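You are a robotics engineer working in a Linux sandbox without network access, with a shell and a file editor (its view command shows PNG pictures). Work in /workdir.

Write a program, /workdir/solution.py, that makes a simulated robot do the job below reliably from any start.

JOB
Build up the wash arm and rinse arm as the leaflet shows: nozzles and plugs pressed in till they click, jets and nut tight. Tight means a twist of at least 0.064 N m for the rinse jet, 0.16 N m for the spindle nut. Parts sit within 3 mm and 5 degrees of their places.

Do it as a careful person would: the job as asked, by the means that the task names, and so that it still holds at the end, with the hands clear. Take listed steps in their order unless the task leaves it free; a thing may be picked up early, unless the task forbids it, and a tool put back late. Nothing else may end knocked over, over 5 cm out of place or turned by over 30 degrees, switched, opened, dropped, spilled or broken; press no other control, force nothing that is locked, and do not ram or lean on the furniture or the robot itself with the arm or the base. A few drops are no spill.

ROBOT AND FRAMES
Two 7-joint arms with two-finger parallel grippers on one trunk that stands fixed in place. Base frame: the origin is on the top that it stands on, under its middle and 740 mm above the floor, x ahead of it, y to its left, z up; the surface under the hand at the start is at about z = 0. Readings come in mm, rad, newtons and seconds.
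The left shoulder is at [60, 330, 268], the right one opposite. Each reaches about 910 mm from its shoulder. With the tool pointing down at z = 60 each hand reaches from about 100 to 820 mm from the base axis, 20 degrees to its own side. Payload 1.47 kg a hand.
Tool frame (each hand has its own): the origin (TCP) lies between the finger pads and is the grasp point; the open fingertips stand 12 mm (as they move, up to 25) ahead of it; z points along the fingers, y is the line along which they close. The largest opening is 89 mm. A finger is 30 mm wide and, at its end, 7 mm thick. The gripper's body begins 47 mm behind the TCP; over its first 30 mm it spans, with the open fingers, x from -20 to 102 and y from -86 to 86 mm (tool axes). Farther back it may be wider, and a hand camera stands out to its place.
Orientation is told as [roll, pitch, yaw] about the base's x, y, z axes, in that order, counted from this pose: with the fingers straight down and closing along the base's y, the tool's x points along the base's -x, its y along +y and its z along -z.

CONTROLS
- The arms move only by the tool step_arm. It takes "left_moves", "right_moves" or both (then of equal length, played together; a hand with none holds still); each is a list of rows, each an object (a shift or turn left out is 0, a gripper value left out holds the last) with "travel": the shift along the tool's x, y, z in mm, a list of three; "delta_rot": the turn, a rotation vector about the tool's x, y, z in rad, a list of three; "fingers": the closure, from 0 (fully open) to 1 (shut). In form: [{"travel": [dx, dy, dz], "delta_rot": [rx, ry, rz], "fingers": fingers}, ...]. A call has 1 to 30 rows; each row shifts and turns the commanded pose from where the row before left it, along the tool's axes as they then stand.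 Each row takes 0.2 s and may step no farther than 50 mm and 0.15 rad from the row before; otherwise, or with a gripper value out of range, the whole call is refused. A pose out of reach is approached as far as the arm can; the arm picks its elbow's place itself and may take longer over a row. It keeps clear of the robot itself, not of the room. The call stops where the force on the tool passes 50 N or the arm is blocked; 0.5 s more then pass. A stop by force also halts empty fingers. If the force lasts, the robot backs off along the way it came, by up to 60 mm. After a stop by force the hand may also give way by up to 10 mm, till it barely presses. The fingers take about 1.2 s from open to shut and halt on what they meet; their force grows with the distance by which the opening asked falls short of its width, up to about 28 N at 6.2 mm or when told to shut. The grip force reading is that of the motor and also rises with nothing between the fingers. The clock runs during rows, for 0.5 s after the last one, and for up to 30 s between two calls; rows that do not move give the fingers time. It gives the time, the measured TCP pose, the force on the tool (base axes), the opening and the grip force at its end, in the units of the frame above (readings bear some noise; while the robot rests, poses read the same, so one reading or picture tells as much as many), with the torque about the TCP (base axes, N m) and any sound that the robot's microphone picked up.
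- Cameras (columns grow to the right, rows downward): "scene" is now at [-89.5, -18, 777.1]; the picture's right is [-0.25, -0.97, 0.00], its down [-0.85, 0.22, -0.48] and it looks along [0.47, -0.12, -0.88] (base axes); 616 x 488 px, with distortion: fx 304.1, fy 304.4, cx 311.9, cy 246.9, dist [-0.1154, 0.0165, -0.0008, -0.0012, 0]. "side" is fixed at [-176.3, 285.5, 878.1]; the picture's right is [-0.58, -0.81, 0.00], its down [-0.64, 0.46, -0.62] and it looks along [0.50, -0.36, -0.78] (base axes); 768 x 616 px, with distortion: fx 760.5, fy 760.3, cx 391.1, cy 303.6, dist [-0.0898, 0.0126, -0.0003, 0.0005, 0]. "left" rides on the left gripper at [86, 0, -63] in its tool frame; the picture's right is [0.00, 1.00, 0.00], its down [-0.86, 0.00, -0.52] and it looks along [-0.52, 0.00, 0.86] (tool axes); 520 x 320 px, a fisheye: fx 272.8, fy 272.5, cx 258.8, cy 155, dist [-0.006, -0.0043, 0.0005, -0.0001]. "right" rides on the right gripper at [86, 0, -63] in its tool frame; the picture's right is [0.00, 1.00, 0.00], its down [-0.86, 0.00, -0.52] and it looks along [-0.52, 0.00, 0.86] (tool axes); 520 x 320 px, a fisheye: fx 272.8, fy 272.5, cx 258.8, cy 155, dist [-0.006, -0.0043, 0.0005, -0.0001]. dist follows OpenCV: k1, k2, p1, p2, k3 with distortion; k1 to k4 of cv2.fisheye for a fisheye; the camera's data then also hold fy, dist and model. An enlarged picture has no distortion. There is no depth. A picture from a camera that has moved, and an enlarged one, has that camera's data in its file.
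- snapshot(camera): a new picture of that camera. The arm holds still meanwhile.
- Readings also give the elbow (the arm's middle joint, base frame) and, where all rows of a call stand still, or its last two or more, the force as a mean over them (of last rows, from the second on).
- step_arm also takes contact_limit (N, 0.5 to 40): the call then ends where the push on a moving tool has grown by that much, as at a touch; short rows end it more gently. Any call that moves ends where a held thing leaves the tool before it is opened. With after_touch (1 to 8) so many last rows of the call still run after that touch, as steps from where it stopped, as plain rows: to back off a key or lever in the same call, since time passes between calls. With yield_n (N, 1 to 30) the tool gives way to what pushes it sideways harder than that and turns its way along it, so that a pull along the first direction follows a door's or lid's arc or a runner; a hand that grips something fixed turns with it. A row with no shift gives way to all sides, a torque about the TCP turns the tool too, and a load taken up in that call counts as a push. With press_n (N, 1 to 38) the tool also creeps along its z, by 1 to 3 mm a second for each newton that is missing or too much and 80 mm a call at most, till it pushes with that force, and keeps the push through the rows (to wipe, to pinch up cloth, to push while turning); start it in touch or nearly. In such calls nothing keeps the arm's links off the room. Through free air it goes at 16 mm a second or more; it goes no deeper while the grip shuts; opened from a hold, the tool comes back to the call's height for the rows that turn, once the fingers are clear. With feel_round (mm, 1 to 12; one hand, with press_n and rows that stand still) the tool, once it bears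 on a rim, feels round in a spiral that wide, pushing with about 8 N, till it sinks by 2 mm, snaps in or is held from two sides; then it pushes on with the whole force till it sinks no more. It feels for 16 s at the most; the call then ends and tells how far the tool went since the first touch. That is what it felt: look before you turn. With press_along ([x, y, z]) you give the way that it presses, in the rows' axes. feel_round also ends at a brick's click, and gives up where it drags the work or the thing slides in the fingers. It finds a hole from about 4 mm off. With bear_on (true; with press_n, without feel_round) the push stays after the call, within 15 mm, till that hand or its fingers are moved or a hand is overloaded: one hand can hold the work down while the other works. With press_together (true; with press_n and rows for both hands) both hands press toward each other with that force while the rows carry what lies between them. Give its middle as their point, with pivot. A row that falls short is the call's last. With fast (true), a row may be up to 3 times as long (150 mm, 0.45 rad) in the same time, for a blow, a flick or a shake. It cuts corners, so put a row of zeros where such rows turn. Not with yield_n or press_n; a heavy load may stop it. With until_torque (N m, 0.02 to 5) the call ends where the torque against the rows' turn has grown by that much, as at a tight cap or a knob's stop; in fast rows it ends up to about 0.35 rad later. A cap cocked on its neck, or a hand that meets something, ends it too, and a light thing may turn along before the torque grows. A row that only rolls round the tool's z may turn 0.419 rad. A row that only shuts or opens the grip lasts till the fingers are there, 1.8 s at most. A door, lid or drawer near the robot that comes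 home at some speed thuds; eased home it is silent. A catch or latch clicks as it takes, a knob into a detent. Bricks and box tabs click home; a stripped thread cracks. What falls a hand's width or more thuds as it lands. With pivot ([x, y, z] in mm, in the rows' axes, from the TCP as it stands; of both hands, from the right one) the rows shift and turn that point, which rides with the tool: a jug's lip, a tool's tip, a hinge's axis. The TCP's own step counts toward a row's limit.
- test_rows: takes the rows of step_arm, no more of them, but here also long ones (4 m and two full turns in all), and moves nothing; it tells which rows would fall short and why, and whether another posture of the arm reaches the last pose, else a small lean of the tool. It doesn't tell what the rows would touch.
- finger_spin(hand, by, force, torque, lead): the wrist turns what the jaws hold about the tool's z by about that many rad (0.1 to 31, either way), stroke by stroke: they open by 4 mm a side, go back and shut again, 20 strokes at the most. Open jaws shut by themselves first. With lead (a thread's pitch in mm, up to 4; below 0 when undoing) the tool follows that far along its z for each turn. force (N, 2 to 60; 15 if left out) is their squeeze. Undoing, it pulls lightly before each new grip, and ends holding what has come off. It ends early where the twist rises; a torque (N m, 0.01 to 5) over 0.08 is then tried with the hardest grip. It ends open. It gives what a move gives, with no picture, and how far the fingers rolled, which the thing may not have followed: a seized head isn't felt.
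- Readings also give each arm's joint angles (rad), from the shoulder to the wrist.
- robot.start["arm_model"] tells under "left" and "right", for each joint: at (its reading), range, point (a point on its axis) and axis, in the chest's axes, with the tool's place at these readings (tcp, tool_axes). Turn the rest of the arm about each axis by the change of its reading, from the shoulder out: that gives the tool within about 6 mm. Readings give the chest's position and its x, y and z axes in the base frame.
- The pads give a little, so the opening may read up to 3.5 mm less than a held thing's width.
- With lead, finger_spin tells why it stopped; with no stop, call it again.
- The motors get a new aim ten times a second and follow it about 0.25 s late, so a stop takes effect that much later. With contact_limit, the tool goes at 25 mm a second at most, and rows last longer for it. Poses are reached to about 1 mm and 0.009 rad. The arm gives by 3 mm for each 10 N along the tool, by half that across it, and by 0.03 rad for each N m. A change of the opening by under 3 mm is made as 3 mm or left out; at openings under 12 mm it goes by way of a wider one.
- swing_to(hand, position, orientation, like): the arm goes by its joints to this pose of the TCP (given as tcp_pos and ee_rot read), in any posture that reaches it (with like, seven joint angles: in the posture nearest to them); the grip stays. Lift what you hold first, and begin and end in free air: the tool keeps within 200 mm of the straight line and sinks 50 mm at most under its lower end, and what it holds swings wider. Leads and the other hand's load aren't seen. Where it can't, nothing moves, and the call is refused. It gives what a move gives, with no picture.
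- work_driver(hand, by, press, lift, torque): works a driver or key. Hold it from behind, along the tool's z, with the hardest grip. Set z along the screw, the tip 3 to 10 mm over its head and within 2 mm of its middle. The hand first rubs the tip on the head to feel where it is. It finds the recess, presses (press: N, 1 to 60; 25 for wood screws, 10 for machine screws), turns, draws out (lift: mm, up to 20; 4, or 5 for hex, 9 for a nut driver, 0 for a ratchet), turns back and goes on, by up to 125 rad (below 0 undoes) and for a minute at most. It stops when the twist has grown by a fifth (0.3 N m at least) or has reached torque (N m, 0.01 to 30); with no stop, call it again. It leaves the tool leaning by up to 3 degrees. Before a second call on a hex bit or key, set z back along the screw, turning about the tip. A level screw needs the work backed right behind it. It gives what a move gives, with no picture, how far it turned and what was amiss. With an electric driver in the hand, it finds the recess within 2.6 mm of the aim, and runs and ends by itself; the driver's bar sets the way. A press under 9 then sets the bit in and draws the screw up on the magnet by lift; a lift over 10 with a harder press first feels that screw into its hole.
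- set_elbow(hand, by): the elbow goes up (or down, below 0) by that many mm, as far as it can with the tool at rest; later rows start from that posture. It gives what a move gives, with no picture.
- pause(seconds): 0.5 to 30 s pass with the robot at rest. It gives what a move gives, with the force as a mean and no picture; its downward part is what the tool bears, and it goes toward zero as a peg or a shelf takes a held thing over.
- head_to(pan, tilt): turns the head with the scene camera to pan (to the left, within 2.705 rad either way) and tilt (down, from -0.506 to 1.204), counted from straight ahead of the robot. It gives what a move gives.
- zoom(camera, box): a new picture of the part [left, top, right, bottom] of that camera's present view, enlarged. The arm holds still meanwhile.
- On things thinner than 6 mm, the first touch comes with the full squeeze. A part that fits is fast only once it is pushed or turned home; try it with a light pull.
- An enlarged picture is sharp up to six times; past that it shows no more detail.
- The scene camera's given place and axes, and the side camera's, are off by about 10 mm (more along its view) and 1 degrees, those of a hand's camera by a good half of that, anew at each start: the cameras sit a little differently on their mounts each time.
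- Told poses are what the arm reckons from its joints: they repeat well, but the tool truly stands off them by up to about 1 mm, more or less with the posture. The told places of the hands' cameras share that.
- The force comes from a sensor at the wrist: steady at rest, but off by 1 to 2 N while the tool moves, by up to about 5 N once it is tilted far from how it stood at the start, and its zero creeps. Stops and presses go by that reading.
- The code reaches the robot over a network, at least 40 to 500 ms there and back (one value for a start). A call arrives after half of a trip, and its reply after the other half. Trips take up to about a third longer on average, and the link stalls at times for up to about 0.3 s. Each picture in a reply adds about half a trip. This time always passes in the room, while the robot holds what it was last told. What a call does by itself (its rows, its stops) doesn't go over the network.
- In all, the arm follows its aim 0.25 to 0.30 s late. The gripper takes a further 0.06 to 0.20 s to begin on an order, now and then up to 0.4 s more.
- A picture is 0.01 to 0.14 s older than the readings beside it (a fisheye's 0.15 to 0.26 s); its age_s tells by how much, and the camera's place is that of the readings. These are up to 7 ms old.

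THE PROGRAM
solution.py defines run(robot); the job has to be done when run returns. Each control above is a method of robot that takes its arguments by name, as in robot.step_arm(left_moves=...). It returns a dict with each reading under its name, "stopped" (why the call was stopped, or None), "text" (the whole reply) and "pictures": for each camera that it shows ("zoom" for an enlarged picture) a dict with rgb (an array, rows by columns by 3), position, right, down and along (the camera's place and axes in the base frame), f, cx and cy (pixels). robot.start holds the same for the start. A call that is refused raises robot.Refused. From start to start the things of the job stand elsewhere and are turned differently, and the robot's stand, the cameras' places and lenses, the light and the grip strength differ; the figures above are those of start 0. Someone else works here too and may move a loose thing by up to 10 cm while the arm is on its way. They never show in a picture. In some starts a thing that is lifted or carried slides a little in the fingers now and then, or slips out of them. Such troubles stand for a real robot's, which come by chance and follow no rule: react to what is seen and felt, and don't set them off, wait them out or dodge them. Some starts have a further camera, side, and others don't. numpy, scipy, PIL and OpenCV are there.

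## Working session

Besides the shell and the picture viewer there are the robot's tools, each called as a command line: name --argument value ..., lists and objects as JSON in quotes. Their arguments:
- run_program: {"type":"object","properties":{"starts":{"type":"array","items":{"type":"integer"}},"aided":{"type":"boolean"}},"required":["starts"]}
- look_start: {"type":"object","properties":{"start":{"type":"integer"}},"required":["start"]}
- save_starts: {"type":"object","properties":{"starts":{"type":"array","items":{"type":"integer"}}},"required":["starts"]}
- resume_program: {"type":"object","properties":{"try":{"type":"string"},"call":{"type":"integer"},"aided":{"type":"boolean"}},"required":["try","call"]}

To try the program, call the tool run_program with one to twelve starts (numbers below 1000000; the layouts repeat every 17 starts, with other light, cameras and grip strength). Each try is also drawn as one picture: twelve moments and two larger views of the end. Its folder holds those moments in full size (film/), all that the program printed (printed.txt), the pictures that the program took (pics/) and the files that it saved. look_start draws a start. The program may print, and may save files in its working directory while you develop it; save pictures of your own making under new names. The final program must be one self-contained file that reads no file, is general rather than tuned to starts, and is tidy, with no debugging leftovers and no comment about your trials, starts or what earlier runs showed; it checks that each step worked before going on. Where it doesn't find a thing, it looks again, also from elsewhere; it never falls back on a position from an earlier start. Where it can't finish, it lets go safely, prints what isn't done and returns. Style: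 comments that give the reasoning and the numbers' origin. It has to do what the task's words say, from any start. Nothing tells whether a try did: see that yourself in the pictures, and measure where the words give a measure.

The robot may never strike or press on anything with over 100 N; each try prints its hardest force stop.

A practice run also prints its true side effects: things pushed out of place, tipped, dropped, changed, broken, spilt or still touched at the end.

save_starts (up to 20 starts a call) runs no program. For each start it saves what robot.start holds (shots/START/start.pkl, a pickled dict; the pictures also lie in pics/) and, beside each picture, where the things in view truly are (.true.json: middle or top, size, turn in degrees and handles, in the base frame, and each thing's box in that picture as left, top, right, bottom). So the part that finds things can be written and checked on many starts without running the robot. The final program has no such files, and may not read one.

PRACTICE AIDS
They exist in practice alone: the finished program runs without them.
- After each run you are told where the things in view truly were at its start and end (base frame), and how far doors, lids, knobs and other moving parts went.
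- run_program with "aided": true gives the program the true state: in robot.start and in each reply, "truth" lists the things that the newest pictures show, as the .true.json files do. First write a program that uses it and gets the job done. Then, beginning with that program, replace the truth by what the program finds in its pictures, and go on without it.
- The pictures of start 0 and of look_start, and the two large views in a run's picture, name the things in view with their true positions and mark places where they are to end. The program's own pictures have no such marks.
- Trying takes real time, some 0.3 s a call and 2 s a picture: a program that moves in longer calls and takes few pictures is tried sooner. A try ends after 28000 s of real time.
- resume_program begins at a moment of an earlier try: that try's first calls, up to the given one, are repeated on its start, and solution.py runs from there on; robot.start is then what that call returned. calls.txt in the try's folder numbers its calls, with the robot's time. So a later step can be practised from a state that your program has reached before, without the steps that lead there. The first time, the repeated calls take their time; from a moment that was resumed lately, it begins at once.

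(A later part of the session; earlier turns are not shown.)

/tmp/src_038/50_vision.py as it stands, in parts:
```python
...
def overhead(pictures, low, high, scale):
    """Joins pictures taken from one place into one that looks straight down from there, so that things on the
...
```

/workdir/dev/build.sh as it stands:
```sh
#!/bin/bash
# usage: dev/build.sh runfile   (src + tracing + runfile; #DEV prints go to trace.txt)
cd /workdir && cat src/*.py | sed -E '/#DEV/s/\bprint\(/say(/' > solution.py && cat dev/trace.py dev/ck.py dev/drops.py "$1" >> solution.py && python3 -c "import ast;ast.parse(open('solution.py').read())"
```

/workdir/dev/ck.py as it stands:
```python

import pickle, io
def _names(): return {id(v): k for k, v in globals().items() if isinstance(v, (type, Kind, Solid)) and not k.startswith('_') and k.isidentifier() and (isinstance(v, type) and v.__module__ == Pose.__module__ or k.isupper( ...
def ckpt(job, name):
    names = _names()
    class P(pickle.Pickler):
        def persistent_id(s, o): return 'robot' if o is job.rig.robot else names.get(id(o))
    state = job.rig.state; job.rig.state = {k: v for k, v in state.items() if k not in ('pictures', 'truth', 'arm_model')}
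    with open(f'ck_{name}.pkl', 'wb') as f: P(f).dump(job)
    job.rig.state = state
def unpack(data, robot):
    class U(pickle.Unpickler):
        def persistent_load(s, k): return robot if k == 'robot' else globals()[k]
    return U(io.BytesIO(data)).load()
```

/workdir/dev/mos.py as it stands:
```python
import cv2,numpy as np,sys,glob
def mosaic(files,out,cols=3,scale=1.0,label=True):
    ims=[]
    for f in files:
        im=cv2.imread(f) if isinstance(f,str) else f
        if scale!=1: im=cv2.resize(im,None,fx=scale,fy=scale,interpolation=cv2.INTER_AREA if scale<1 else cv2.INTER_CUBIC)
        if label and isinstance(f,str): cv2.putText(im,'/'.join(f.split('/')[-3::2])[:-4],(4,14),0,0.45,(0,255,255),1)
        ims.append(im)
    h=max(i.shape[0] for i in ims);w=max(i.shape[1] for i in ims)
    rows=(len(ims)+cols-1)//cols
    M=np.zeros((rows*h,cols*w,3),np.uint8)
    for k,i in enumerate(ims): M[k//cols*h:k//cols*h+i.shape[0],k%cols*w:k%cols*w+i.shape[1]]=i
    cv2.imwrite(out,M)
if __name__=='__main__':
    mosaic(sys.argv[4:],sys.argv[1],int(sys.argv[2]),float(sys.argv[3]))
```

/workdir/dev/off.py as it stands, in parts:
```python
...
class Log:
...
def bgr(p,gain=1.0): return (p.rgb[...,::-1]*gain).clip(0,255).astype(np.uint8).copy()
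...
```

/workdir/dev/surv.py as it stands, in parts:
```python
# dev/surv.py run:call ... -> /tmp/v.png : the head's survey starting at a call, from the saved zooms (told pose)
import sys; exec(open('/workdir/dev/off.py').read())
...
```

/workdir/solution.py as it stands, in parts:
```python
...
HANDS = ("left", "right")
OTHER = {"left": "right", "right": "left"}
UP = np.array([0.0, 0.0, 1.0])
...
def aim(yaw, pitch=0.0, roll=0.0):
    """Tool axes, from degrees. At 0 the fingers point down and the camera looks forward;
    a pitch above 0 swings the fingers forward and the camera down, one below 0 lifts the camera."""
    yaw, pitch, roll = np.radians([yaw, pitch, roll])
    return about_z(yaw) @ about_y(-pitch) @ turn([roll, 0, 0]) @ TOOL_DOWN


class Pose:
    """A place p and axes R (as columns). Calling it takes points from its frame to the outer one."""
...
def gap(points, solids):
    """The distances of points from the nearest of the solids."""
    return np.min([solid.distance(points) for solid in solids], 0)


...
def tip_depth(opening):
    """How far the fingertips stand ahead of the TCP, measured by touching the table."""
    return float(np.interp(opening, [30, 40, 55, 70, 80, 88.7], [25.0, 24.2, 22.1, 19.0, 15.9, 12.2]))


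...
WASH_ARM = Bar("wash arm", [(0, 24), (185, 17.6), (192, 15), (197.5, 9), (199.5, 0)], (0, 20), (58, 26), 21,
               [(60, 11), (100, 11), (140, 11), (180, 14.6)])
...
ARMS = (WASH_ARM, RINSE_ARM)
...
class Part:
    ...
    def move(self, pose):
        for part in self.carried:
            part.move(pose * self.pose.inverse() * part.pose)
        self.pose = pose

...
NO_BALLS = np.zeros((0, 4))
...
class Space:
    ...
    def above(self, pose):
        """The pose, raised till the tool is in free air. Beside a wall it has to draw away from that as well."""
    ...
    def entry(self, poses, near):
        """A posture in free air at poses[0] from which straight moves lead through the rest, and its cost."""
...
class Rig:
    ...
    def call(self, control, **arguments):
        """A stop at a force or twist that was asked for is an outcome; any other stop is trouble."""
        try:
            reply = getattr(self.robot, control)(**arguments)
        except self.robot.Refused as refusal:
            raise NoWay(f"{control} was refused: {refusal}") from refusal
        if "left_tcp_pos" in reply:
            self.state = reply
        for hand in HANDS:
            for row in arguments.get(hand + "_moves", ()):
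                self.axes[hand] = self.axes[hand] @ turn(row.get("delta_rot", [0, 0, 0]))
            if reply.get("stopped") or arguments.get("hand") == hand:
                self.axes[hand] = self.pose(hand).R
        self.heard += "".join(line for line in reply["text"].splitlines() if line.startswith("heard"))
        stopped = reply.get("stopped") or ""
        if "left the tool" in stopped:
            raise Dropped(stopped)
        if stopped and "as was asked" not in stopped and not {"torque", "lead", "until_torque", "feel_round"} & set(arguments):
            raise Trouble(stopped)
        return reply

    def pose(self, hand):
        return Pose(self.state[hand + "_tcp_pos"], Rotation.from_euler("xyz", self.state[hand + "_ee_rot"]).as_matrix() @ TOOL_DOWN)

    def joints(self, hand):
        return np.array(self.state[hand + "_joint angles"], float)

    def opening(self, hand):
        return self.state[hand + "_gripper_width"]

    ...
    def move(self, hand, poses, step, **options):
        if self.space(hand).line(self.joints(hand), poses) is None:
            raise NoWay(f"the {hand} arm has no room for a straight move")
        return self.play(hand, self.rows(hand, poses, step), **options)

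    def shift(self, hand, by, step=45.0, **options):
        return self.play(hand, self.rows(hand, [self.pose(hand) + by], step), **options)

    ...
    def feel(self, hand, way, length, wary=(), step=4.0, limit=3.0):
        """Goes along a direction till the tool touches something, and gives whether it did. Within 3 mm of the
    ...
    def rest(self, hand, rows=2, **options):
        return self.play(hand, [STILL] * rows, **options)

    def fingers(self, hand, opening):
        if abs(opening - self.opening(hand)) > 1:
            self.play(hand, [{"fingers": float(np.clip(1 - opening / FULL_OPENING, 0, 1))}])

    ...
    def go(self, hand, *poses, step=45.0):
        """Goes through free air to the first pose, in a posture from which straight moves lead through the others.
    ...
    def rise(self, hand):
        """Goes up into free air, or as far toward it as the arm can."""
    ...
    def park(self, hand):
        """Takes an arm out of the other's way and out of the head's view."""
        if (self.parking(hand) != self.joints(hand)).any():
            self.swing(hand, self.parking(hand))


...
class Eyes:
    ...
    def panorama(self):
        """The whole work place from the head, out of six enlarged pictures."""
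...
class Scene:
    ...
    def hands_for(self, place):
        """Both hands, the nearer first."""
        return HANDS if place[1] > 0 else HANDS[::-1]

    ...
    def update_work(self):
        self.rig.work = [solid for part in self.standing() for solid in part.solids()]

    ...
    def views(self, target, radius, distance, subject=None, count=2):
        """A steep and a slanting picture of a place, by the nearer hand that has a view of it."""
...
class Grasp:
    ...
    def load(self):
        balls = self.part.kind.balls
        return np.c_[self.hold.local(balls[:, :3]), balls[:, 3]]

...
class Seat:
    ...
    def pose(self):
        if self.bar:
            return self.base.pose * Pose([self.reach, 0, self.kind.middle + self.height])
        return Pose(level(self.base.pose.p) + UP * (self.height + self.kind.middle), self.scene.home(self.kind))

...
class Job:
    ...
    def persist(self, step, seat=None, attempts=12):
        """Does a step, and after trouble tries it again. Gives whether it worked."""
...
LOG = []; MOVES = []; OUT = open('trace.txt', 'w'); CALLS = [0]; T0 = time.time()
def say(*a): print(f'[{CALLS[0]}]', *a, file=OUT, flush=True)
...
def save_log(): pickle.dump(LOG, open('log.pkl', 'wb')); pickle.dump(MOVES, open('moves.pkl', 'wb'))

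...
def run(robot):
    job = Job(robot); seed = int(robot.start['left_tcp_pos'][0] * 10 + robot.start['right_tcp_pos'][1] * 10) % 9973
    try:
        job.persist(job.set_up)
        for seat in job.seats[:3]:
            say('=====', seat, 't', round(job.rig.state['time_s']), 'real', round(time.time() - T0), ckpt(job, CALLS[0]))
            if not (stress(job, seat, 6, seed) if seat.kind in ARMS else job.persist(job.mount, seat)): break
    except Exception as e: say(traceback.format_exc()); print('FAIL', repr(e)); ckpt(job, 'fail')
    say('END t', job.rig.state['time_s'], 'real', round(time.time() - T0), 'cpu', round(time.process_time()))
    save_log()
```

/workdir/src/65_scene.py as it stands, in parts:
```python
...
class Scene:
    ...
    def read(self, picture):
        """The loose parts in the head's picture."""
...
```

```bash
cd /workdir && cat > /tmp/a.py <<'E'
exec(open('/workdir/dev/off.py').read())
for run in ('043_start1','043_start4','043_start8','043_start12'):
    L=Log(run); print(run,len(L.L))
    for i,e in enumerate(L.L):
        if e['call']>236 and e['truth']:
            t=[t for t in e['truth'] if 'arm' in t['name']]
            if t and i%25==0: print(i,e['call'],e['name'],t)
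E
python3 /tmp/a.py | cut -c1-700 | head -20; grep -h DROP runs/043_*/trace.txt
```

```text
043_start1 382
50 264 scene [{'name': 'arm manifold', 'centre': [320.0, 50.0, 77.0], 'size': [140.0, 140.0, 138.0], 'yaw': -90.0, 'tilt': 0, 'foot_top_z': [8.0, 146.0]}, {'name': 'wash arm', 'centre': [246.0, 35.0, 32.0], 'size': [396.0, 58.0, 26.0], 'yaw': 112.0, 'tilt': 157, 'foot_top_z': [7.0, 56.0]}, {'name': 'rinse arm', 'centre': [131.0, 13.0, 14.0], 'size': [306.0, 42.0, 18.0], 'yaw': 83.0, 'tilt': 10, 'foot_top_z': [-2.0, 29.0]}]
75 336 left [{'name': 'arm manifold', 'centre': [320.0, 50.0, 77.0], 'size': [140.0, 140.0, 138.0], 'yaw': -90.0, 'tilt': 0, 'foot_top_z': [8.0, 146.0]}, {'name': 'wash arm', 'centre': [246.0, 35.0, 32.0], 'size': [396.0, 58.0, 26.0], 'yaw': 112.0, 'tilt': 157, 'foot_top_z': [7.0, 56.0]}, {'name': 'rinse arm', 'centre': [131.0, 13.0, 14.0], 'size': [306.0, 42.0, 18.0], 'yaw': 83.0, 'tilt': 10, 'foot_top_z': [-2.0, 29.0]}]
100 429 scene [{'name': 'arm manifold', 'centre': [320.0, 50.0, 77.0], 'size': [140.0, 140.0, 138.0], 'yaw': -90.0, 'tilt': 0, 'foot_top_z': [8.0, 146.0]}, {'name': 'wash arm', 'centre': [246.0, 35.0, 32.0], 'size': [396.0, 58.0, 26.0], 'yaw': 112.0, 'tilt': 157, 'foot_top_z': [7.0, 56.0]}, {'name': 'rinse arm', 'centre': [131.0, 13.0, 14.0], 'size': [306.0, 42.0, 18.0], 'yaw': 83.0, 'tilt': 10, 'foot_top_z': [-2.0, 29.0]}]
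125 522 right [{'name': 'arm manifold', 'centre': [320.0, 50.0, 77.0], 'size': [140.0, 140.0, 138.0], 'yaw': -90.0, 'tilt': 0, 'foot_top_z': [8.0, 146.0]}, {'name': 'wash arm', 'centre': [246.0, 35.0, 32.0], 'size': [396.0, 58.0, 26.0], 'yaw': 112.0, 'tilt': 157, 'foot_top_z': [7.0, 56.0]}, {'name': 'rinse arm', 'centre': [131.0, 13.0, 14.0], 'size': [306.0, 42.0, 18.0], 'yaw': 83.0, 'tilt': 10, 'foot_top_z': [-2.0, 29.0]}]
150 595 left [{'name': 'arm manifold', 'centre': [320.0, 50.0, 77.0], 'size': [140.0, 140.0, 138.0], 'yaw': -90.0, 'tilt': 0, 'foot_top_z': [8.0, 146.0]}, {'name': 'wash arm', 'centre': [246.0, 35.0, 32.0], 'size': [396.0, 58.0, 26.0], 'yaw': 112.0, 'tilt': 157, 'foot_top_z': [7.0, 56.0]}, {'name': 'rinse arm', 'centre': [131.0, 13.0, 14.0], 'size': [306.0, 42.0, 18.0], 'yaw': 83.0, 'tilt': 10, 'foot_top_z': [-2.0, 29.0]}]
175 690 scene [{'name': 'arm manifold', 'centre': [320.0, 50.0, 77.0], 'size': [140.0, 140.0, 138.0], 'yaw': -90.0, 'tilt': 0, 'foot_top_z': [8.0, 146.0]}, {'name': 'wash arm', 'centre': [246.0, 35.0, 32.0], 'size': [396.0, 58.0, 26.0], 'yaw': 112.0, 'tilt': 157, 'foot_top_z': [7.0, 56.0]}, {'name': 'rinse arm', 'centre': [131.0, 13.0, 14.0], 'size': [306.0, 42.0, 18.0], 'yaw': 83.0, 'tilt': 10, 'foot_top_z': [-2.0, 29.0]}]
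200 773 right [{'name': 'arm manifold', 'centre': [320.0, 50.0, 77.0], 'size': [140.0, 140.0, 138.0], 'yaw': -90.0, 'tilt': 0, 'foot_top_z': [8.0, 146.0]}, {'name': 'wash arm', 'centre': [246.0, 35.0, 32.0], 'size': [396.0, 58.0, 26.0], 'yaw': 112.0, 'tilt': 157, 'foot_top_z': [7.0, 56.0]}, {'name': 'rinse arm', 'centre': [131.0, 13.0, 14.0], 'size': [306.0, 42.0, 18.0], 'yaw': 83.0, 'tilt': 10, 'foot_top_z': [-2.0, 29.0]}]
225 857 scene [{'name': 'arm manifold', 'centre': [320.0, 50.0, 77.0], 'size': [140.0, 140.0, 138.0], 'yaw': -90.0, 'tilt': 0, 'foot_top_z': [8.0, 146.0]}, {'name': 'wash arm', 'centre': [246.0, 35.0, 32.0], 'size': [396.0, 58.0, 26.0], 'yaw': 112.0, 'tilt': 157, 'foot_top_z': [7.0, 56.0]}, {'name': 'rinse arm', 'centre': [131.0, 13.0, 14.0], 'size': [306.0, 42.0, 18.0], 'yaw': 83.0, 'tilt': 10, 'foot_top_z': [-2.0, 29.0]}]
250 961 left [{'name': 'arm manifold', 'centre': [320.0, 50.0, 77.0], 'size': [140.0, 140.0, 138.0], 'yaw': -90.0, 'tilt': 0, 'foot_top_z': [8.0, 146.0]}, {'name': 'wash arm', 'centre': [246.0, 35.0, 32.0], 'size': [396.0, 58.0, 26.0], 'yaw': 112.0, 'tilt': 157, 'foot_top_z': [7.0, 56.0]}, {'name': 'rinse arm', 'centre': [131.0, 13.0, 14.0], 'size': [306.0, 42.0, 18.0], 'yaw': 83.0, 'tilt': 10, 'foot_top_z': [-2.0, 29.0]}]
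275 1035 right [{'name': 'arm manifold', 'centre': [320.0, 50.0, 77.0], 'size': [140.0, 140.0, 138.0], 'yaw': -90.0, 'tilt': 0, 'foot_top_z': [8.0, 146.0]}, {'name': 'wash arm', 'centre': [246.0, 35.0, 32.0], 'size': [396.0, 58.0, 26.0], 'yaw': 112.0, 'tilt': 157, 'foot_top_z': [7.0, 56.0]}, {'name': 'rinse arm', 'centre': [131.0, 13.0, 14.0], 'size': [306.0, 42.0, 18.0], 'yaw': 83.0, 'tilt': 10, 'foot_top_z': [-2.0, 29.0]}]
300 1126 left [{'name': 'arm manifold', 'centre': [320.0, 50.0, 77.0], 'size': [140.0, 140.0, 138.0], 'yaw': -90.0, 'tilt': 0, 'foot_top_z': [8.0, 146.0]}, {'name': 'wash arm', 'centre': [246.0, 35.0, 32.0], 'size': [396.0, 58.0, 26.0], 'yaw': 112.0, 'tilt': 157, 'foot_top_z': [7.0, 56.0]}, {'name': 'rinse arm', 'centre': [131.0, 13.0, 14.0], 'size': [306.0, 42.0, 18.0], 'yaw': 83.0, 'tilt': 10, 'foot_top_z': [-2.0, 29.0]}]
325 1218 right [{'name': 'arm manifold', 'centre': [320.0, 50.0, 77.0], 'size': [140.0, 140.0, 138.0], 'yaw': -90.0, 'tilt': 0, 'foot_top_z': [8.0, 146.0]}, {'name': 'wash arm', 'centre': [246.0, 35.0, 32.0], 'size': [396.0, 58.0, 26.0], 'yaw': 112.0, 'tilt': 157, 'foot_top_z': [7.0, 56.0]}, {'name': 'rinse arm', 'centre': [131.0, 13.0, 14.0], 'size': [306.0, 42.0, 18.0], 'yaw': 83.0, 'tilt': 10, 'foot_top_z': [-2.0, 29.0]}]
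350 1287 left [{'name': 'arm manifold', 'centre': [320.0, 50.0, 77.0], 'size': [140.0, 140.0, 138.0], 'yaw': -90.0, 'tilt': 0, 'foot_top_z': [8.0, 146.0]}, {'name': 'wash arm', 'centre': [246.0, 35.0, 32.0], 'size': [396.0, 58.0, 26.0], 'yaw': 112.0, 'tilt': 157, 'foot_top_z': [7.0, 56.0]}, {'name': 'rinse arm', 'centre': [131.0, 13.0, 14.0], 'size': [306.0, 42.0, 18.0], 'yaw': 83.0, 'tilt': 10, 'foot_top_z': [-2.0, 29.0]}]
375 1381 scene [{'name': 'arm manifold', 'centre': [320.0, 50.0, 77.0], 'size': [140.0, 140.0, 138.0], 'yaw': -90.0, 'tilt': 0, 'foot_top_z': [8.0, 146.0]}, {'name': 'wash arm', 'centre': [246.0, 35.0, 32.0], 'size': [396.0, 58.0, 26.0], 'yaw': 112.0, 'tilt': 157, 'foot_top_z': [7.0, 56.0]}, {'name': 'rinse arm', 'centre': [131.0, 13.0, 14.0], 'size': [306.0, 42.0, 18.0], 'yaw': 83.0, 'tilt': 10, 'foot_top_z': [-2.0, 29.0]}]
043_start4 413
50 251 scene [{'name': 'arm manifold', 'centre': [304.0, -63.0, 77.0], 'size': [140.0, 140.0, 138.0], 'yaw': 175.0, 'tilt': 0, 'foot_top_z': [8.0, 146.0]}, {'name': 'wash arm', 'centre': [256.0, -58.0, 50.0], 'size': [396.0, 58.0, 26.0], 'yaw': -94.0, 'tilt': 41, 'foot_top_z': [20.0, 80.0]}, {'name': 'rinse arm', 'centre': [190.0, -130.0, 25.0], 'size': [306.0, 42.0, 18.0], 'yaw': -90.0, 'tilt': 0, 'foot_top_z': [16.0, 34.0]}]
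75 318 right [{'name': 'arm manifold', 'centre': [304.0, -63.0, 77.0], 'size': [140.0, 140.0, 138.0], 'yaw': 175.0, 'tilt': 0, 'foot_top_z': [8.0, 146.0]}, {'name': 'wash arm', 'centre': [256.0, -58.0, 50.0], 'size': [396.0, 58.0, 26.0], 'yaw': -94.0, 'tilt': 41, 'foot_top_z': [20.0, 80.0]}, {'name': 'rinse arm', 'centre': [190.0, -130.0, 25.0], 'size': [306.0, 42.0, 18.0], 'yaw': -90.0, 'tilt': 0, 'foot_top_z': [16.0, 34.0]}]
100 400 scene [{'name': 'arm manifold', 'centre': [304.0, -63.0, 77.0], 'size': [140.0, 140.0, 138.0], 'yaw': 175.0, 'tilt': 0, 'foot_top_z': [8.0, 146.0]}, {'name': 'wash arm', 'centre': [256.0, -58.0, 50.0], 'size': [396.0, 58.0, 26.0], 'yaw': -94.0, 'tilt': 41, 'foot_top_z': [20.0, 80.0]}, {'name': 'rinse arm', 'centre': [190.0, -130.0, 25.0], 'size': [306.0, 42.0, 18.0], 'yaw': -90.0, 'tilt': 0, 'foot_top_z': [16.0, 34.0]}]
125 484 left [{'name': 'arm manifold', 'centre': [304.0, -63.0, 77.0], 'size': [140.0, 140.0, 138.0], 'yaw': 175.0, 'tilt': 0, 'foot_top_z': [8.0, 146.0]}, {'name': 'wash arm', 'centre': [256.0, -58.0, 50.0], 'size': [396.0, 58.0, 26.0], 'yaw': -94.0, 'tilt': 41, 'foot_top_z': [20.0, 80.0]}, {'name': 'rinse arm', 'centre': [190.0, -130.0, 25.0], 'size': [306.0, 42.0, 18.0], 'yaw': -90.0, 'tilt': 0, 'foot_top_z': [16.0, 34.0]}]
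[255] DROP 0.87 [-18.3   30.41 203.54] -65 -> [([246.0, 35.0, 32.0], 112.0, 157, [7.0, 56.0])]
[265] DROP 0.36 [ 82.23  59.05 203.14] 25 -> [([374.0, 183.0, 21.0], -166.0, 180, [8.0, 34.0])]
[243] DROP 1 [-44.34   3.64 203.73] 85 -> [([256.0, -58.0, 50.0], -94.0, 41, [20.0, 80.0])]
[236] DROP 0.25 [ 73.95  63.04 202.34] 90 -> [([507.0, 65.0, 23.0], -90.0, 180, [10.0, 36.0])]
```

```bash
cd /workdir && cat > dev/r_toss.py <<'E'
# data collection: tosses both arms into random attitudes and takes the pictures that the program would take
def run(robot):
    job = Job(robot); rig, scene, eyes = job.rig, job.scene, job.eyes
    rng = np.random.default_rng(int(robot.start['left_tcp_pos'][0] * 10 + robot.start['right_tcp_pos'][1] * 10) % 9973); SAMPLES = []
    def truth(name):
        return next((t for e in LOG[::-1] for t in e['truth'] or [] if t['name'] == name), None)
    def toss(kind):
        t = truth(kind.name); c = np.array(t['centre']); w = 76 if kind is WASH_ARM else 60
        for hand in scene.hands_for(c):
            for pitch, yaw in product((0, -35), (t['yaw'], t['yaw'] + 180)):
                try:
                    axes = aim(yaw, pitch); rig.park(OTHER[hand]); rig.fingers(hand, w)
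                    tool = Pose(c + (tip_depth(w) - 7) * -axes[:, 2], axes)
                    rig.go(hand, rig.space(hand).above(tool + 30 * UP), tool + 30 * UP, tool)
                except NoWay: continue
                rig.shift(hand, tool.p + 30 * UP - rig.pose(hand).p, 12, contact_limit=10) or rig.feel(hand, -UP, 30, limit=8)
                rig.fingers(hand, 0); rig.rest(hand, 1)
                if rig.opening(hand) < 8: rig.fingers(hand, w); rig.shift(hand, 150 * UP, 20); say('missed', kind.name); return
                rig.shift(hand, (215 - rig.pose(hand).p[2]) * UP, 15)
                for _ in range(20):
                    roll = rng.choice([0, 40, 80, 90, 100, 125]) * rng.choice([1, -1])
                    goal = Pose(eyes.bench([rng.uniform(-130, 90), rng.uniform(-280, 280), 150 + 0.6 * abs(roll)]), aim(rng.uniform(0, 360), 0, roll))
                    space = rig.space(hand); held = goal(np.c_[np.linspace(-1, 1, 9) * kind.radius, np.zeros((9, 2))])
                    if gap(held, rig.room + rig.work).min() < 35 or space.entry([goal + 60 * UP, goal], rig.joints(hand))[0] is None: continue
                    rig.load[hand] = np.c_[kind.balls[:, :3], kind.balls[:, 3] - 12]
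                    try: rig.go(hand, goal + 60 * UP, goal, step=30)
                    except NoWay: continue
                    finally: rig.load[hand] = NO_BALLS
                    rig.shift(hand, -UP * rng.uniform(60, 150), 15, contact_limit=5) if rng.random() < 0.4 else rig.shift(hand, -60 * UP, 20)
                    break
                with suppress(Trouble): rig.fingers(hand, 88); rig.rest(hand, 3)
                with suppress(Trouble): rig.shift(hand, -rig.pose(hand).z * 50 + 40 * UP, 10); rig.shift(hand, 80 * UP, 20)
                return
        say('no way to', kind.name)
    try:
        job.persist(job.set_up)
        for k in range(7):
            for kind in ARMS:
                try: toss(kind)
                except Trouble as e: say('toss', repr(e))
                for h in HANDS:
                    with suppress(Trouble): rig.fingers(h, 70); rig.rise(h)
            try:
                for h in HANDS: rig.park(h)
                first = len(LOG); eyes.panorama()
                m = truth('arm manifold'); scene.manifold.move(Pose(m['centre'][:2] + [0], scene.manifold.pose.R)); scene.update_work(); scene.loose = []
                for kind in ARMS:
                    t = truth(kind.name); at = len(LOG)
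                    try: scene.views(np.array(t['centre']), 115, 260)
                    except Trouble: at = None
                    SAMPLES.append(dict(kind=kind.name, head=first, hand=at, truth=t, other=truth(ARMS[kind is WASH_ARM].name), manifold=(scene.manifold.pose.p, scene.manifold.pose.R))); say('SAMPLE', SAMPLES[-1]['head'], at, t)
            except Trouble as e: say('look', repr(e))
    except Exception as e: say(traceback.format_exc()); print('FAIL', repr(e))
    pickle.dump(SAMPLES, open('samples.pkl', 'wb')); save_log()
E
dev/build.sh dev/r_toss.py && python3 -m pyflakes solution.py 2>/dev/null | head
```

```text
(no output)
```

run_program --starts '[3,9]' --aided true

```text
start 3: the program ran to its end; ended at 635 s after 436 calls; force stops 1, the hardest at 50 N; side effects: wa wash was dropped, not set down; wa rinse was dropped, not set down; picture: runs/044_start3/film.png
truly, at the start (base frame, mm): arm manifold middle [370.0, 0.0, 77.0], turned -90.0 degrees; seal ring middle [315.0, 125.0, 12.0], turned 90.0 degrees; thrust washer middle [405.0, 125.0, 12.0], turned 90.0 degrees; wash arm middle [505.0, 92.0, 29.0], turned 88.0 degrees; bearing bush middle [139.0, -90.0, 16.0], turned 26.0 degrees; spacer sleeve middle [389.0, -100.0, 16.0], turned -75.0 degrees; rinse arm middle [183.0, 115.0, 15.0], turned -112.0 degrees; top washer middle [379.0, -391.0, 4.0], turned 56.0 degrees; wash nozzle middle [310.0, 300.0, 23.0], turned 90.0 degrees; wash nozzle middle [422.0, 355.0, 11.0], turned -55.0 degrees; wash nozzle middle [365.0, 197.0, 23.0], turned -2.0 degrees; wash nozzle middle [347.0, 336.0, 19.0], turned 19.0 degrees; wash nozzle middle [280.0, 396.0, 11.0], turned -170.0 degrees; wash nozzle middle [294.0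, 349.0, 12.0], turned 51.0 degrees; end plug middle [359.0, 387.0, 13.0], turned -82.0 degrees; end plug middle [420.0, 248.0, 23.0], turned 90.0 degrees
truly, at the end (base frame, mm):

start 9: the program ran to its end; ended at 636 s after 455 calls; force stops 0; side effects: wa rinse was dropped, not set down; picture: runs/044_start9/film.png
truly, at the start (base frame, mm): arm manifold middle [370.0, 0.0, 77.0], turned -90.0 degrees; seal ring middle [315.0, 125.0, 12.0], turned 90.0 degrees; thrust washer middle [405.0, 125.0, 12.0], turned 90.0 degrees; wash arm middle [495.0, 100.0, 29.0], turned -90.0 degrees; bearing bush middle [337.0, -129.0, 24.0], turned 45.0 degrees; spacer sleeve middle [437.0, -122.0, 16.0], turned -107.0 degrees; rinse arm middle [186.0, -75.0, 18.0], turned -120.0 degrees; top washer middle [316.0, -345.0, 10.0], turned 43.0 degrees; wash nozzle middle [272.0, 307.0, 19.0], turned -131.0 degrees; wash nozzle middle [433.0, 355.0, 11.0], turned -47.0 degrees; wash nozzle middle [258.0, 260.0, 18.0], turned 25.0 degrees; wash nozzle middle [249.0, 216.0, 19.0], turned 39.0 degrees; wash nozzle middle [233.0, 299.0, 19.0], turned -93.0 degrees; wash nozzle middle [307.0, 354.0, 10.0], turned 38.0 degrees; end plug middle [384.0, 379.0, 13.0], turned 60.0 degrees; end plug middle [144.0, 195.0, 13.0], turned -104.0 degrees
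truly, at the end (base frame, mm): arm manifold middle [370.0, 0.0, 77.0], turned -90.0 degrees; seal ring middle [315.0, 125.0, 12.0], turned 90.0 degrees; thrust washer middle [405.0, 125.0, 12.0], turned 90.0 degrees; wash arm middle [298.0, 158.0, 33.0], turned -98.0 degrees; bearing bush middle [473.0, -50.0, 22.0], turned 64.0 degrees; spacer sleeve middle [480.0, -159.0, 16.0], turned -89.0 degrees; rinse arm middle [369.0, -340.0, 19.0], turned -6.0 degrees; top washer middle [345.0, -529.0, 4.0], turned 31.0 degrees; wash nozzle middle [249.0, 272.0, 19.0], turned -137.0 degrees; wash nozzle middle [433.0, 355.0, 11.0], turned -47.0 degrees; wash nozzle middle [240.0, 251.0, 19.0], turned -158.0 degrees; wash nozzle middle [203.0, 179.0, 19.0], turned 39.0 degrees; wash nozzle middle [233.0, 299.0, 19.0], turned -93.0 degrees; wash nozzle middle [570.0, 556.0, 11.0], turned 38.0 degrees; end plug middle [384.0, 379.0, 13.0], turned 60.0 degrees; end plug middle [144.0, 195.0, 13.0], turned -104.0 degrees
```

```bash
cd /workdir; grep -h -E "SAMPLE|missed|no way|toss|look" runs/044_*/trace.txt | sed -E "s/'size': \[[^]]*\], //; s/'name': //" | cut -c1-170
cat > dev/toss.py <<'E'
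exec(open('/workdir/dev/off.py').read())
def say(*a): pass
def samples(*runs):
    out=[]
    for run in runs:
        L=Log(run)
        for s in pickle.load(open(L.dir+'/samples.pkl','rb')): s['L']=L; s['run']=run; out.append(s)
    return out
def head(s):
    L=s['L']; return overhead([L[j] for j in range(s['head'],s['head']+6)],L.bench.p+[-280,-630,0],L.bench.p+[260,620,0],1.4)
E
cat > /tmp/a.py <<'E'
exec(open('/workdir/dev/toss.py').read())
S=samples('044_start3','044_start9'); ims=[]
for s in S[::2]:
    im=cv2.resize(bgr(head(s),1.2)[:,250:1500],None,fx=0.5,fy=0.5,interpolation=cv2.INTER_AREA); cv2.putText(im,f"{s['run']} {s['head']} w{s['truth']['tilt']} r{s['other']['tilt']}",(3,14),0,0.5,(0,255,255),1); ims.append(im)
ims+=[ims[0]*0]*(-len(ims)%3)
cv2.imwrite('/tmp/v.png',np.vstack([np.hstack(ims[k:k+3]) for k in range(0,len(ims),3)]))
E
python3 /tmp/a.py
```

```text
[98]    REFUSED swing_to swing_to was refused: it found no way there; nothing moved
[124] SAMPLE 27 33 {'wash arm', 'centre': [262.0, -52.0, 35.0], 'yaw': -178.0, 'tilt': 28, 'foot_top_z': [-6.0, 76.0]}
[131] SAMPLE 27 35 {'rinse arm', 'centre': [337.0, 197.0, 40.0], 'yaw': 99.0, 'tilt': 10, 'foot_top_z': [21.0, 58.0]}
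[182] SAMPLE 37 43 {'wash arm', 'centre': [539.0, -257.0, 21.0], 'yaw': -64.0, 'tilt': 0, 'foot_top_z': [8.0, 34.0]}
[190] SAMPLE 37 45 {'rinse arm', 'centre': [207.0, 275.0, 17.0], 'yaw': 70.0, 'tilt': 0, 'foot_top_z': [8.0, 26.0]}
[243] SAMPLE 47 53 {'wash arm', 'centre': [369.0, -173.0, 29.0], 'yaw': 15.0, 'tilt': 164, 'foot_top_z': [-2.0, 59.0]}
[251] SAMPLE 47 55 {'rinse arm', 'centre': [368.0, 139.0, 27.0], 'yaw': 128.0, 'tilt': 3, 'foot_top_z': [11.0, 43.0]}
[262] toss Trouble('stopped in row 10 (right hand): the force on the tool passed its limit at 50 N (the readings are from after the stop); the commanded pose is now the m
[296] SAMPLE 57 63 {'wash arm', 'centre': [369.0, -173.0, 29.0], 'yaw': 15.0, 'tilt': 164, 'foot_top_z': [-2.0, 59.0]}
[305] SAMPLE 57 65 {'rinse arm', 'centre': [368.0, 139.0, 27.0], 'yaw': 128.0, 'tilt': 3, 'foot_top_z': [11.0, 43.0]}
[316] missed wash arm
[327] missed rinse arm
[342] SAMPLE 67 73 {'wash arm', 'centre': [369.0, -173.0, 29.0], 'yaw': 15.0, 'tilt': 164, 'foot_top_z': [-2.0, 59.0]}
[350] SAMPLE 67 75 {'rinse arm', 'centre': [368.0, 139.0, 27.0], 'yaw': 128.0, 'tilt': 3, 'foot_top_z': [11.0, 43.0]}
[359] missed wash arm
[370] missed rinse arm
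[385] SAMPLE 77 83 {'wash arm', 'centre': [369.0, -173.0, 29.0], 'yaw': 15.0, 'tilt': 164, 'foot_top_z': [-2.0, 59.0]}
[393] SAMPLE 77 85 {'rinse arm', 'centre': [368.0, 139.0, 27.0], 'yaw': 128.0, 'tilt': 3, 'foot_top_z': [11.0, 43.0]}
[402] missed wash arm
[413] missed rinse arm
[428] SAMPLE 87 93 {'wash arm', 'centre': [369.0, -173.0, 29.0], 'yaw': 15.0, 'tilt': 164, 'foot_top_z': [-2.0, 59.0]}
[436] SAMPLE 87 95 {'rinse arm', 'centre': [368.0, 139.0, 27.0], 'yaw': 128.0, 'tilt': 3, 'foot_top_z': [11.0, 43.0]}
[117] SAMPLE 27 33 {'wash arm', 'centre': [373.0, 148.0, 28.0], 'yaw': -177.0, 'tilt': 170, 'foot_top_z': [1.0, 54.0]}
[125] SAMPLE 27 35 {'rinse arm', 'centre': [365.0, -179.0, 29.0], 'yaw': 43.0, 'tilt': 90, 'foot_top_z': [-4.0, 62.0]}
[149] missed rinse arm
[167] SAMPLE 37 43 {'wash arm', 'centre': [398.0, -116.0, 35.0], 'yaw': 46.0, 'tilt': 147, 'foot_top_z': [5.0, 65.0]}
[177] SAMPLE 37 45 {'rinse arm', 'centre': [383.0, -199.0, 26.0], 'yaw': 43.0, 'tilt': 5, 'foot_top_z': [7.0, 45.0]}
[185] toss Dropped('stopped in row 8 (right hand): the held thing left the tool; the commanded pose is now the measured one')
[222] SAMPLE 47 53 {'wash arm', 'centre': [386.0, -102.0, 24.0], 'yaw': 39.0, 'tilt': 174, 'foot_top_z': [5.0, 43.0]}
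[231] SAMPLE 47 55 {'rinse arm', 'centre': [369.0, -258.0, 29.0], 'yaw': 52.0, 'tilt': 180, 'foot_top_z': [20.0, 38.0]}
[280] SAMPLE 57 63 {'wash arm', 'centre': [464.0, -56.0, 28.0], 'yaw': 110.0, 'tilt': 171, 'foot_top_z': [8.0, 49.0]}
[286] SAMPLE 57 65 {'rinse arm', 'centre': [367.0, -234.0, 29.0], 'yaw': 122.0, 'tilt': 180, 'foot_top_z': [20.0, 38.0]}
[333] SAMPLE 67 73 {'wash arm', 'centre': [426.0, -170.0, 21.0], 'yaw': -40.0, 'tilt': 180, 'foot_top_z': [8.0, 34.0]}
[339] SAMPLE 67 75 {'rinse arm', 'centre': [394.0, -248.0, 29.0], 'yaw': 110.0, 'tilt': 169, 'foot_top_z': [-2.0, 60.0]}
[349]    REFUSED swing_to swing_to was refused: it found no way there; nothing moved
[392] SAMPLE 77 83 {'wash arm', 'centre': [397.0, -129.0, 29.0], 'yaw': -45.0, 'tilt': 10, 'foot_top_z': [6.0, 53.0]}
[398] SAMPLE 77 85 {'rinse arm', 'centre': [321.0, -278.0, 30.0], 'yaw': 20.0, 'tilt': 177, 'foot_top_z': [14.0, 45.0]}
[447] SAMPLE 87 93 {'wash arm', 'centre': [298.0, 158.0, 33.0], 'yaw': -98.0, 'tilt': 1, 'foot_top_z': [14.0, 51.0]}
[455] SAMPLE 87 95 {'rinse arm', 'centre': [369.0, -340.0, 19.0], 'yaw': -6.0, 'tilt': 147, 'foot_top_z': [-9.0, 46.0]}
```

View /tmp/v.png

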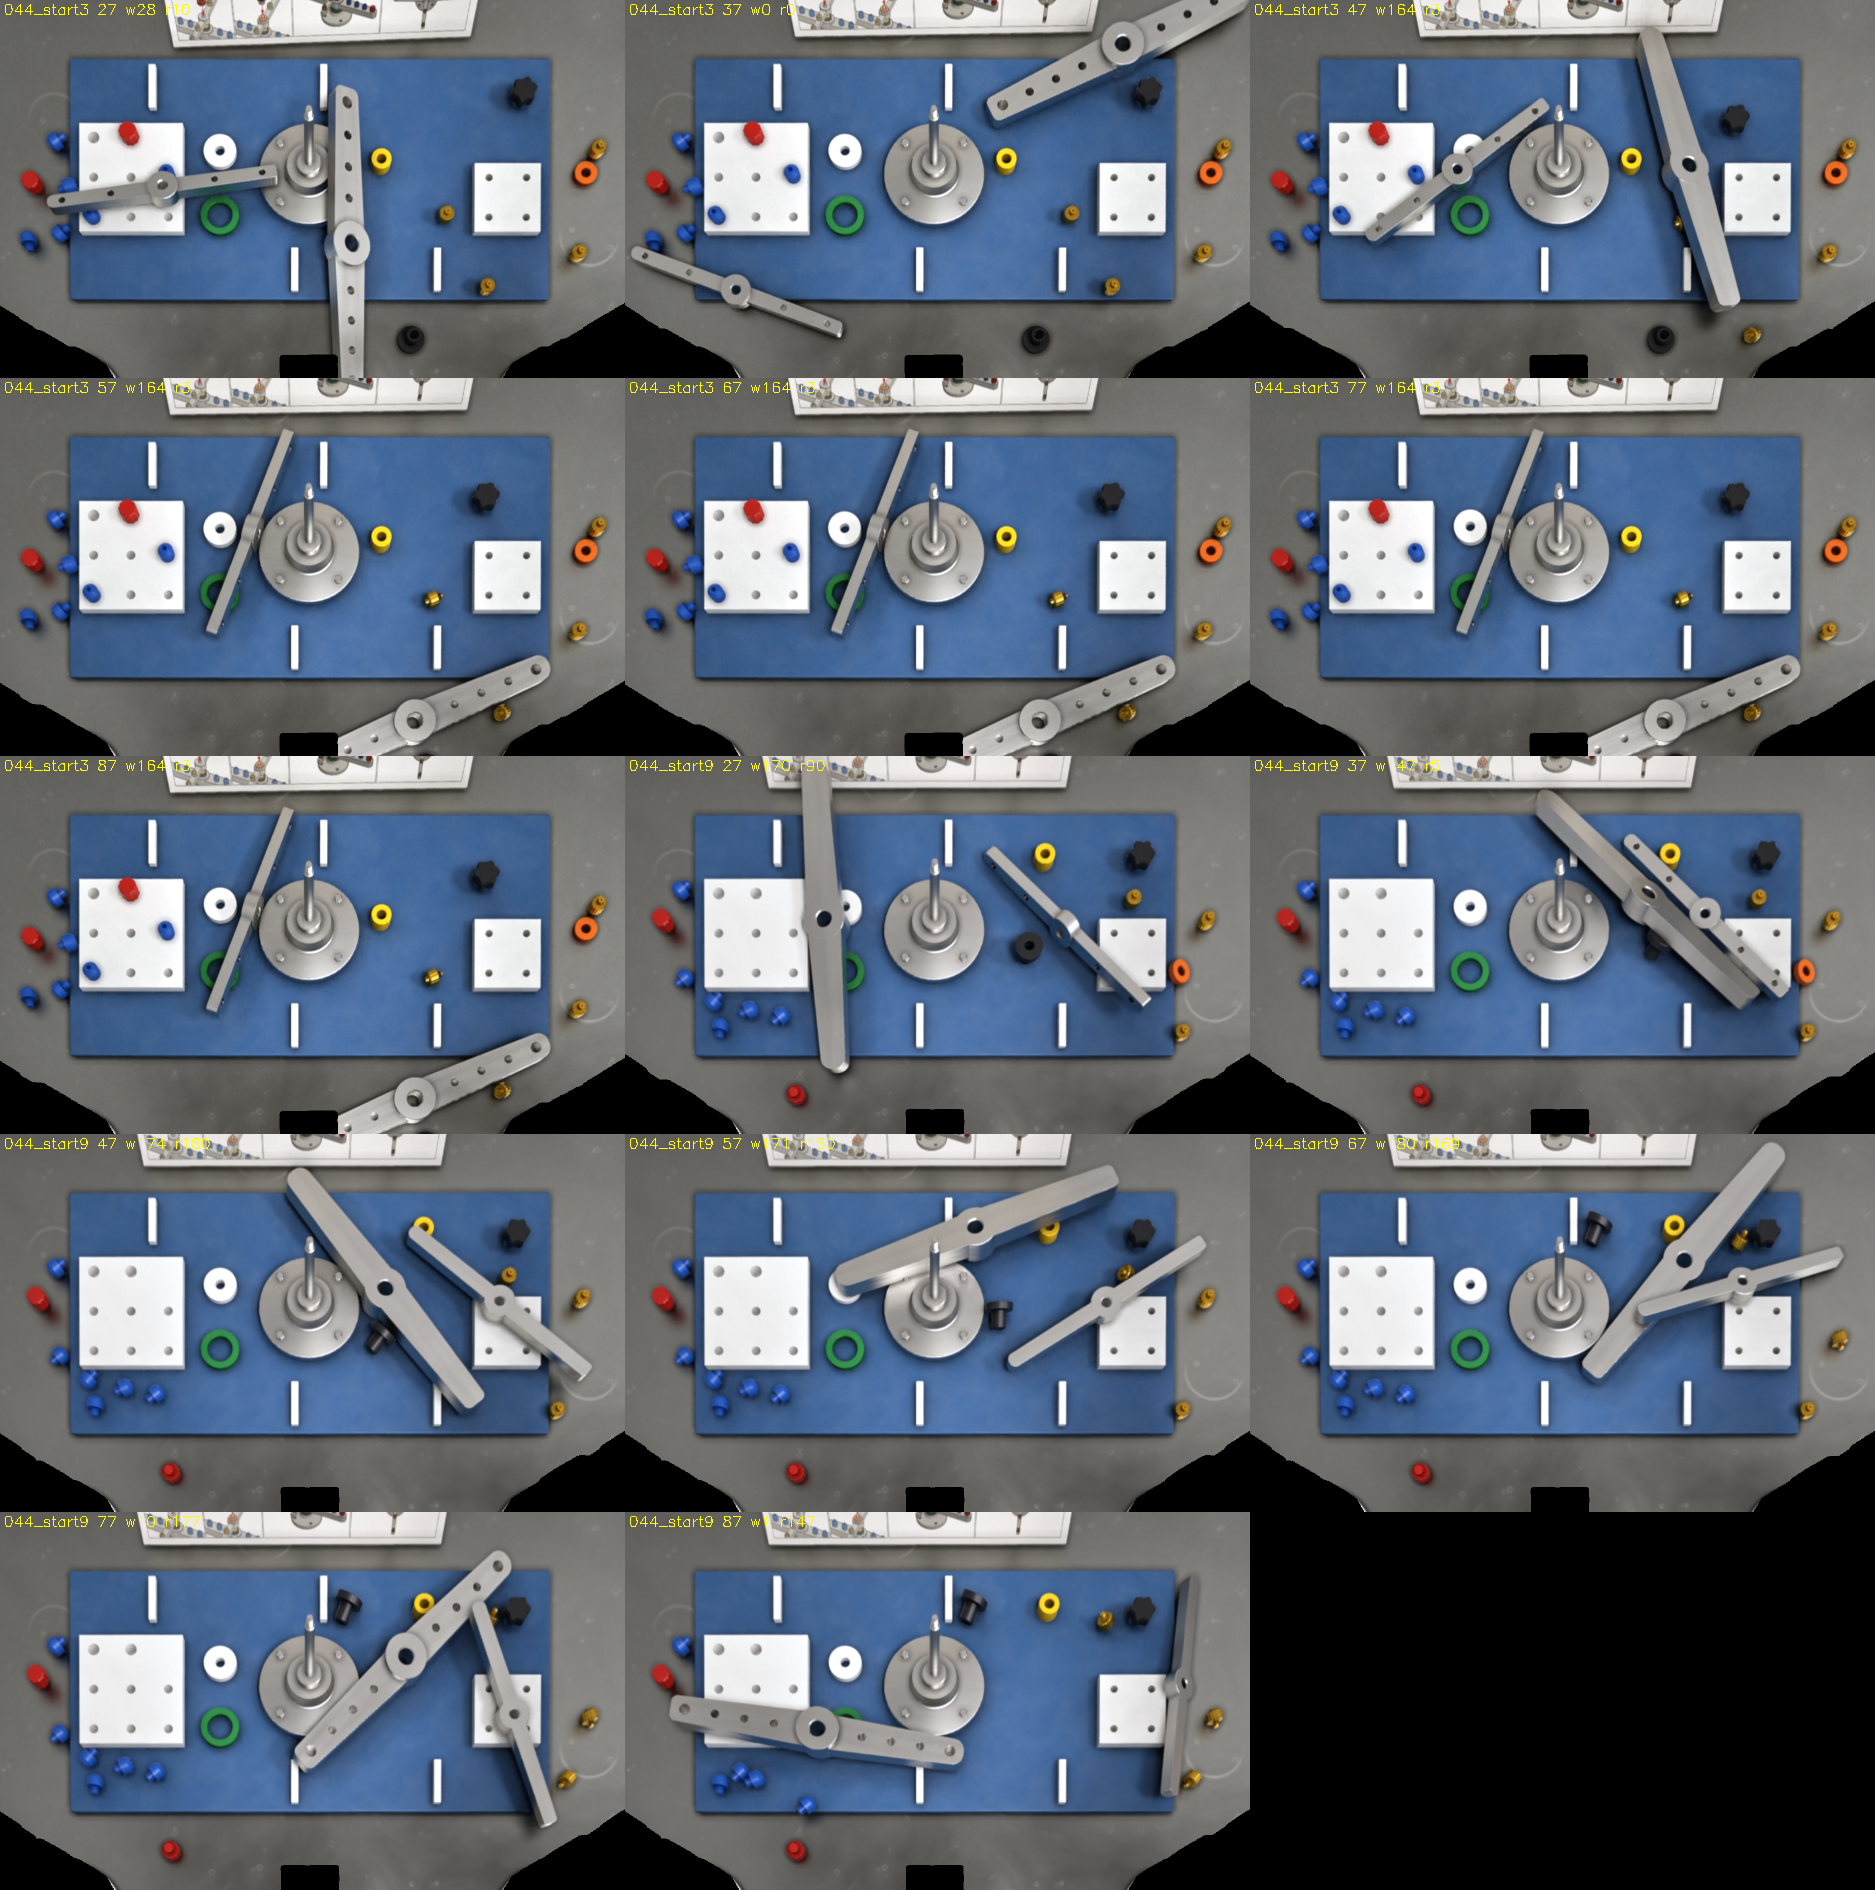

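```bash
cd /workdir && cp -r src /tmp/src_044 && cat > /tmp/a.py <<'E'
exec(open('/workdir/dev/toss.py').read())
S=samples('044_start9'); ims=[]
for s in S[:8]:
    for j in (0,1):
        im=cv2.resize(bgr(s['L'][s['hand']+j],1.2),(460,460),interpolation=cv2.INTER_AREA); cv2.putText(im,f"{s['hand']+j} {s['kind']} {s['truth']['tilt']}",(3,14),0,0.5,(0,255,255),1); ims.append(im)
print(s['L'][s['hand']].rgb.shape)
cv2.imwrite('/tmp/v.png',np.vstack([np.hstack(ims[k:k+4]) for k in range(0,len(ims),4)]))
E
python3 /tmp/a.py
```

```text
(520, 520, 3)
```

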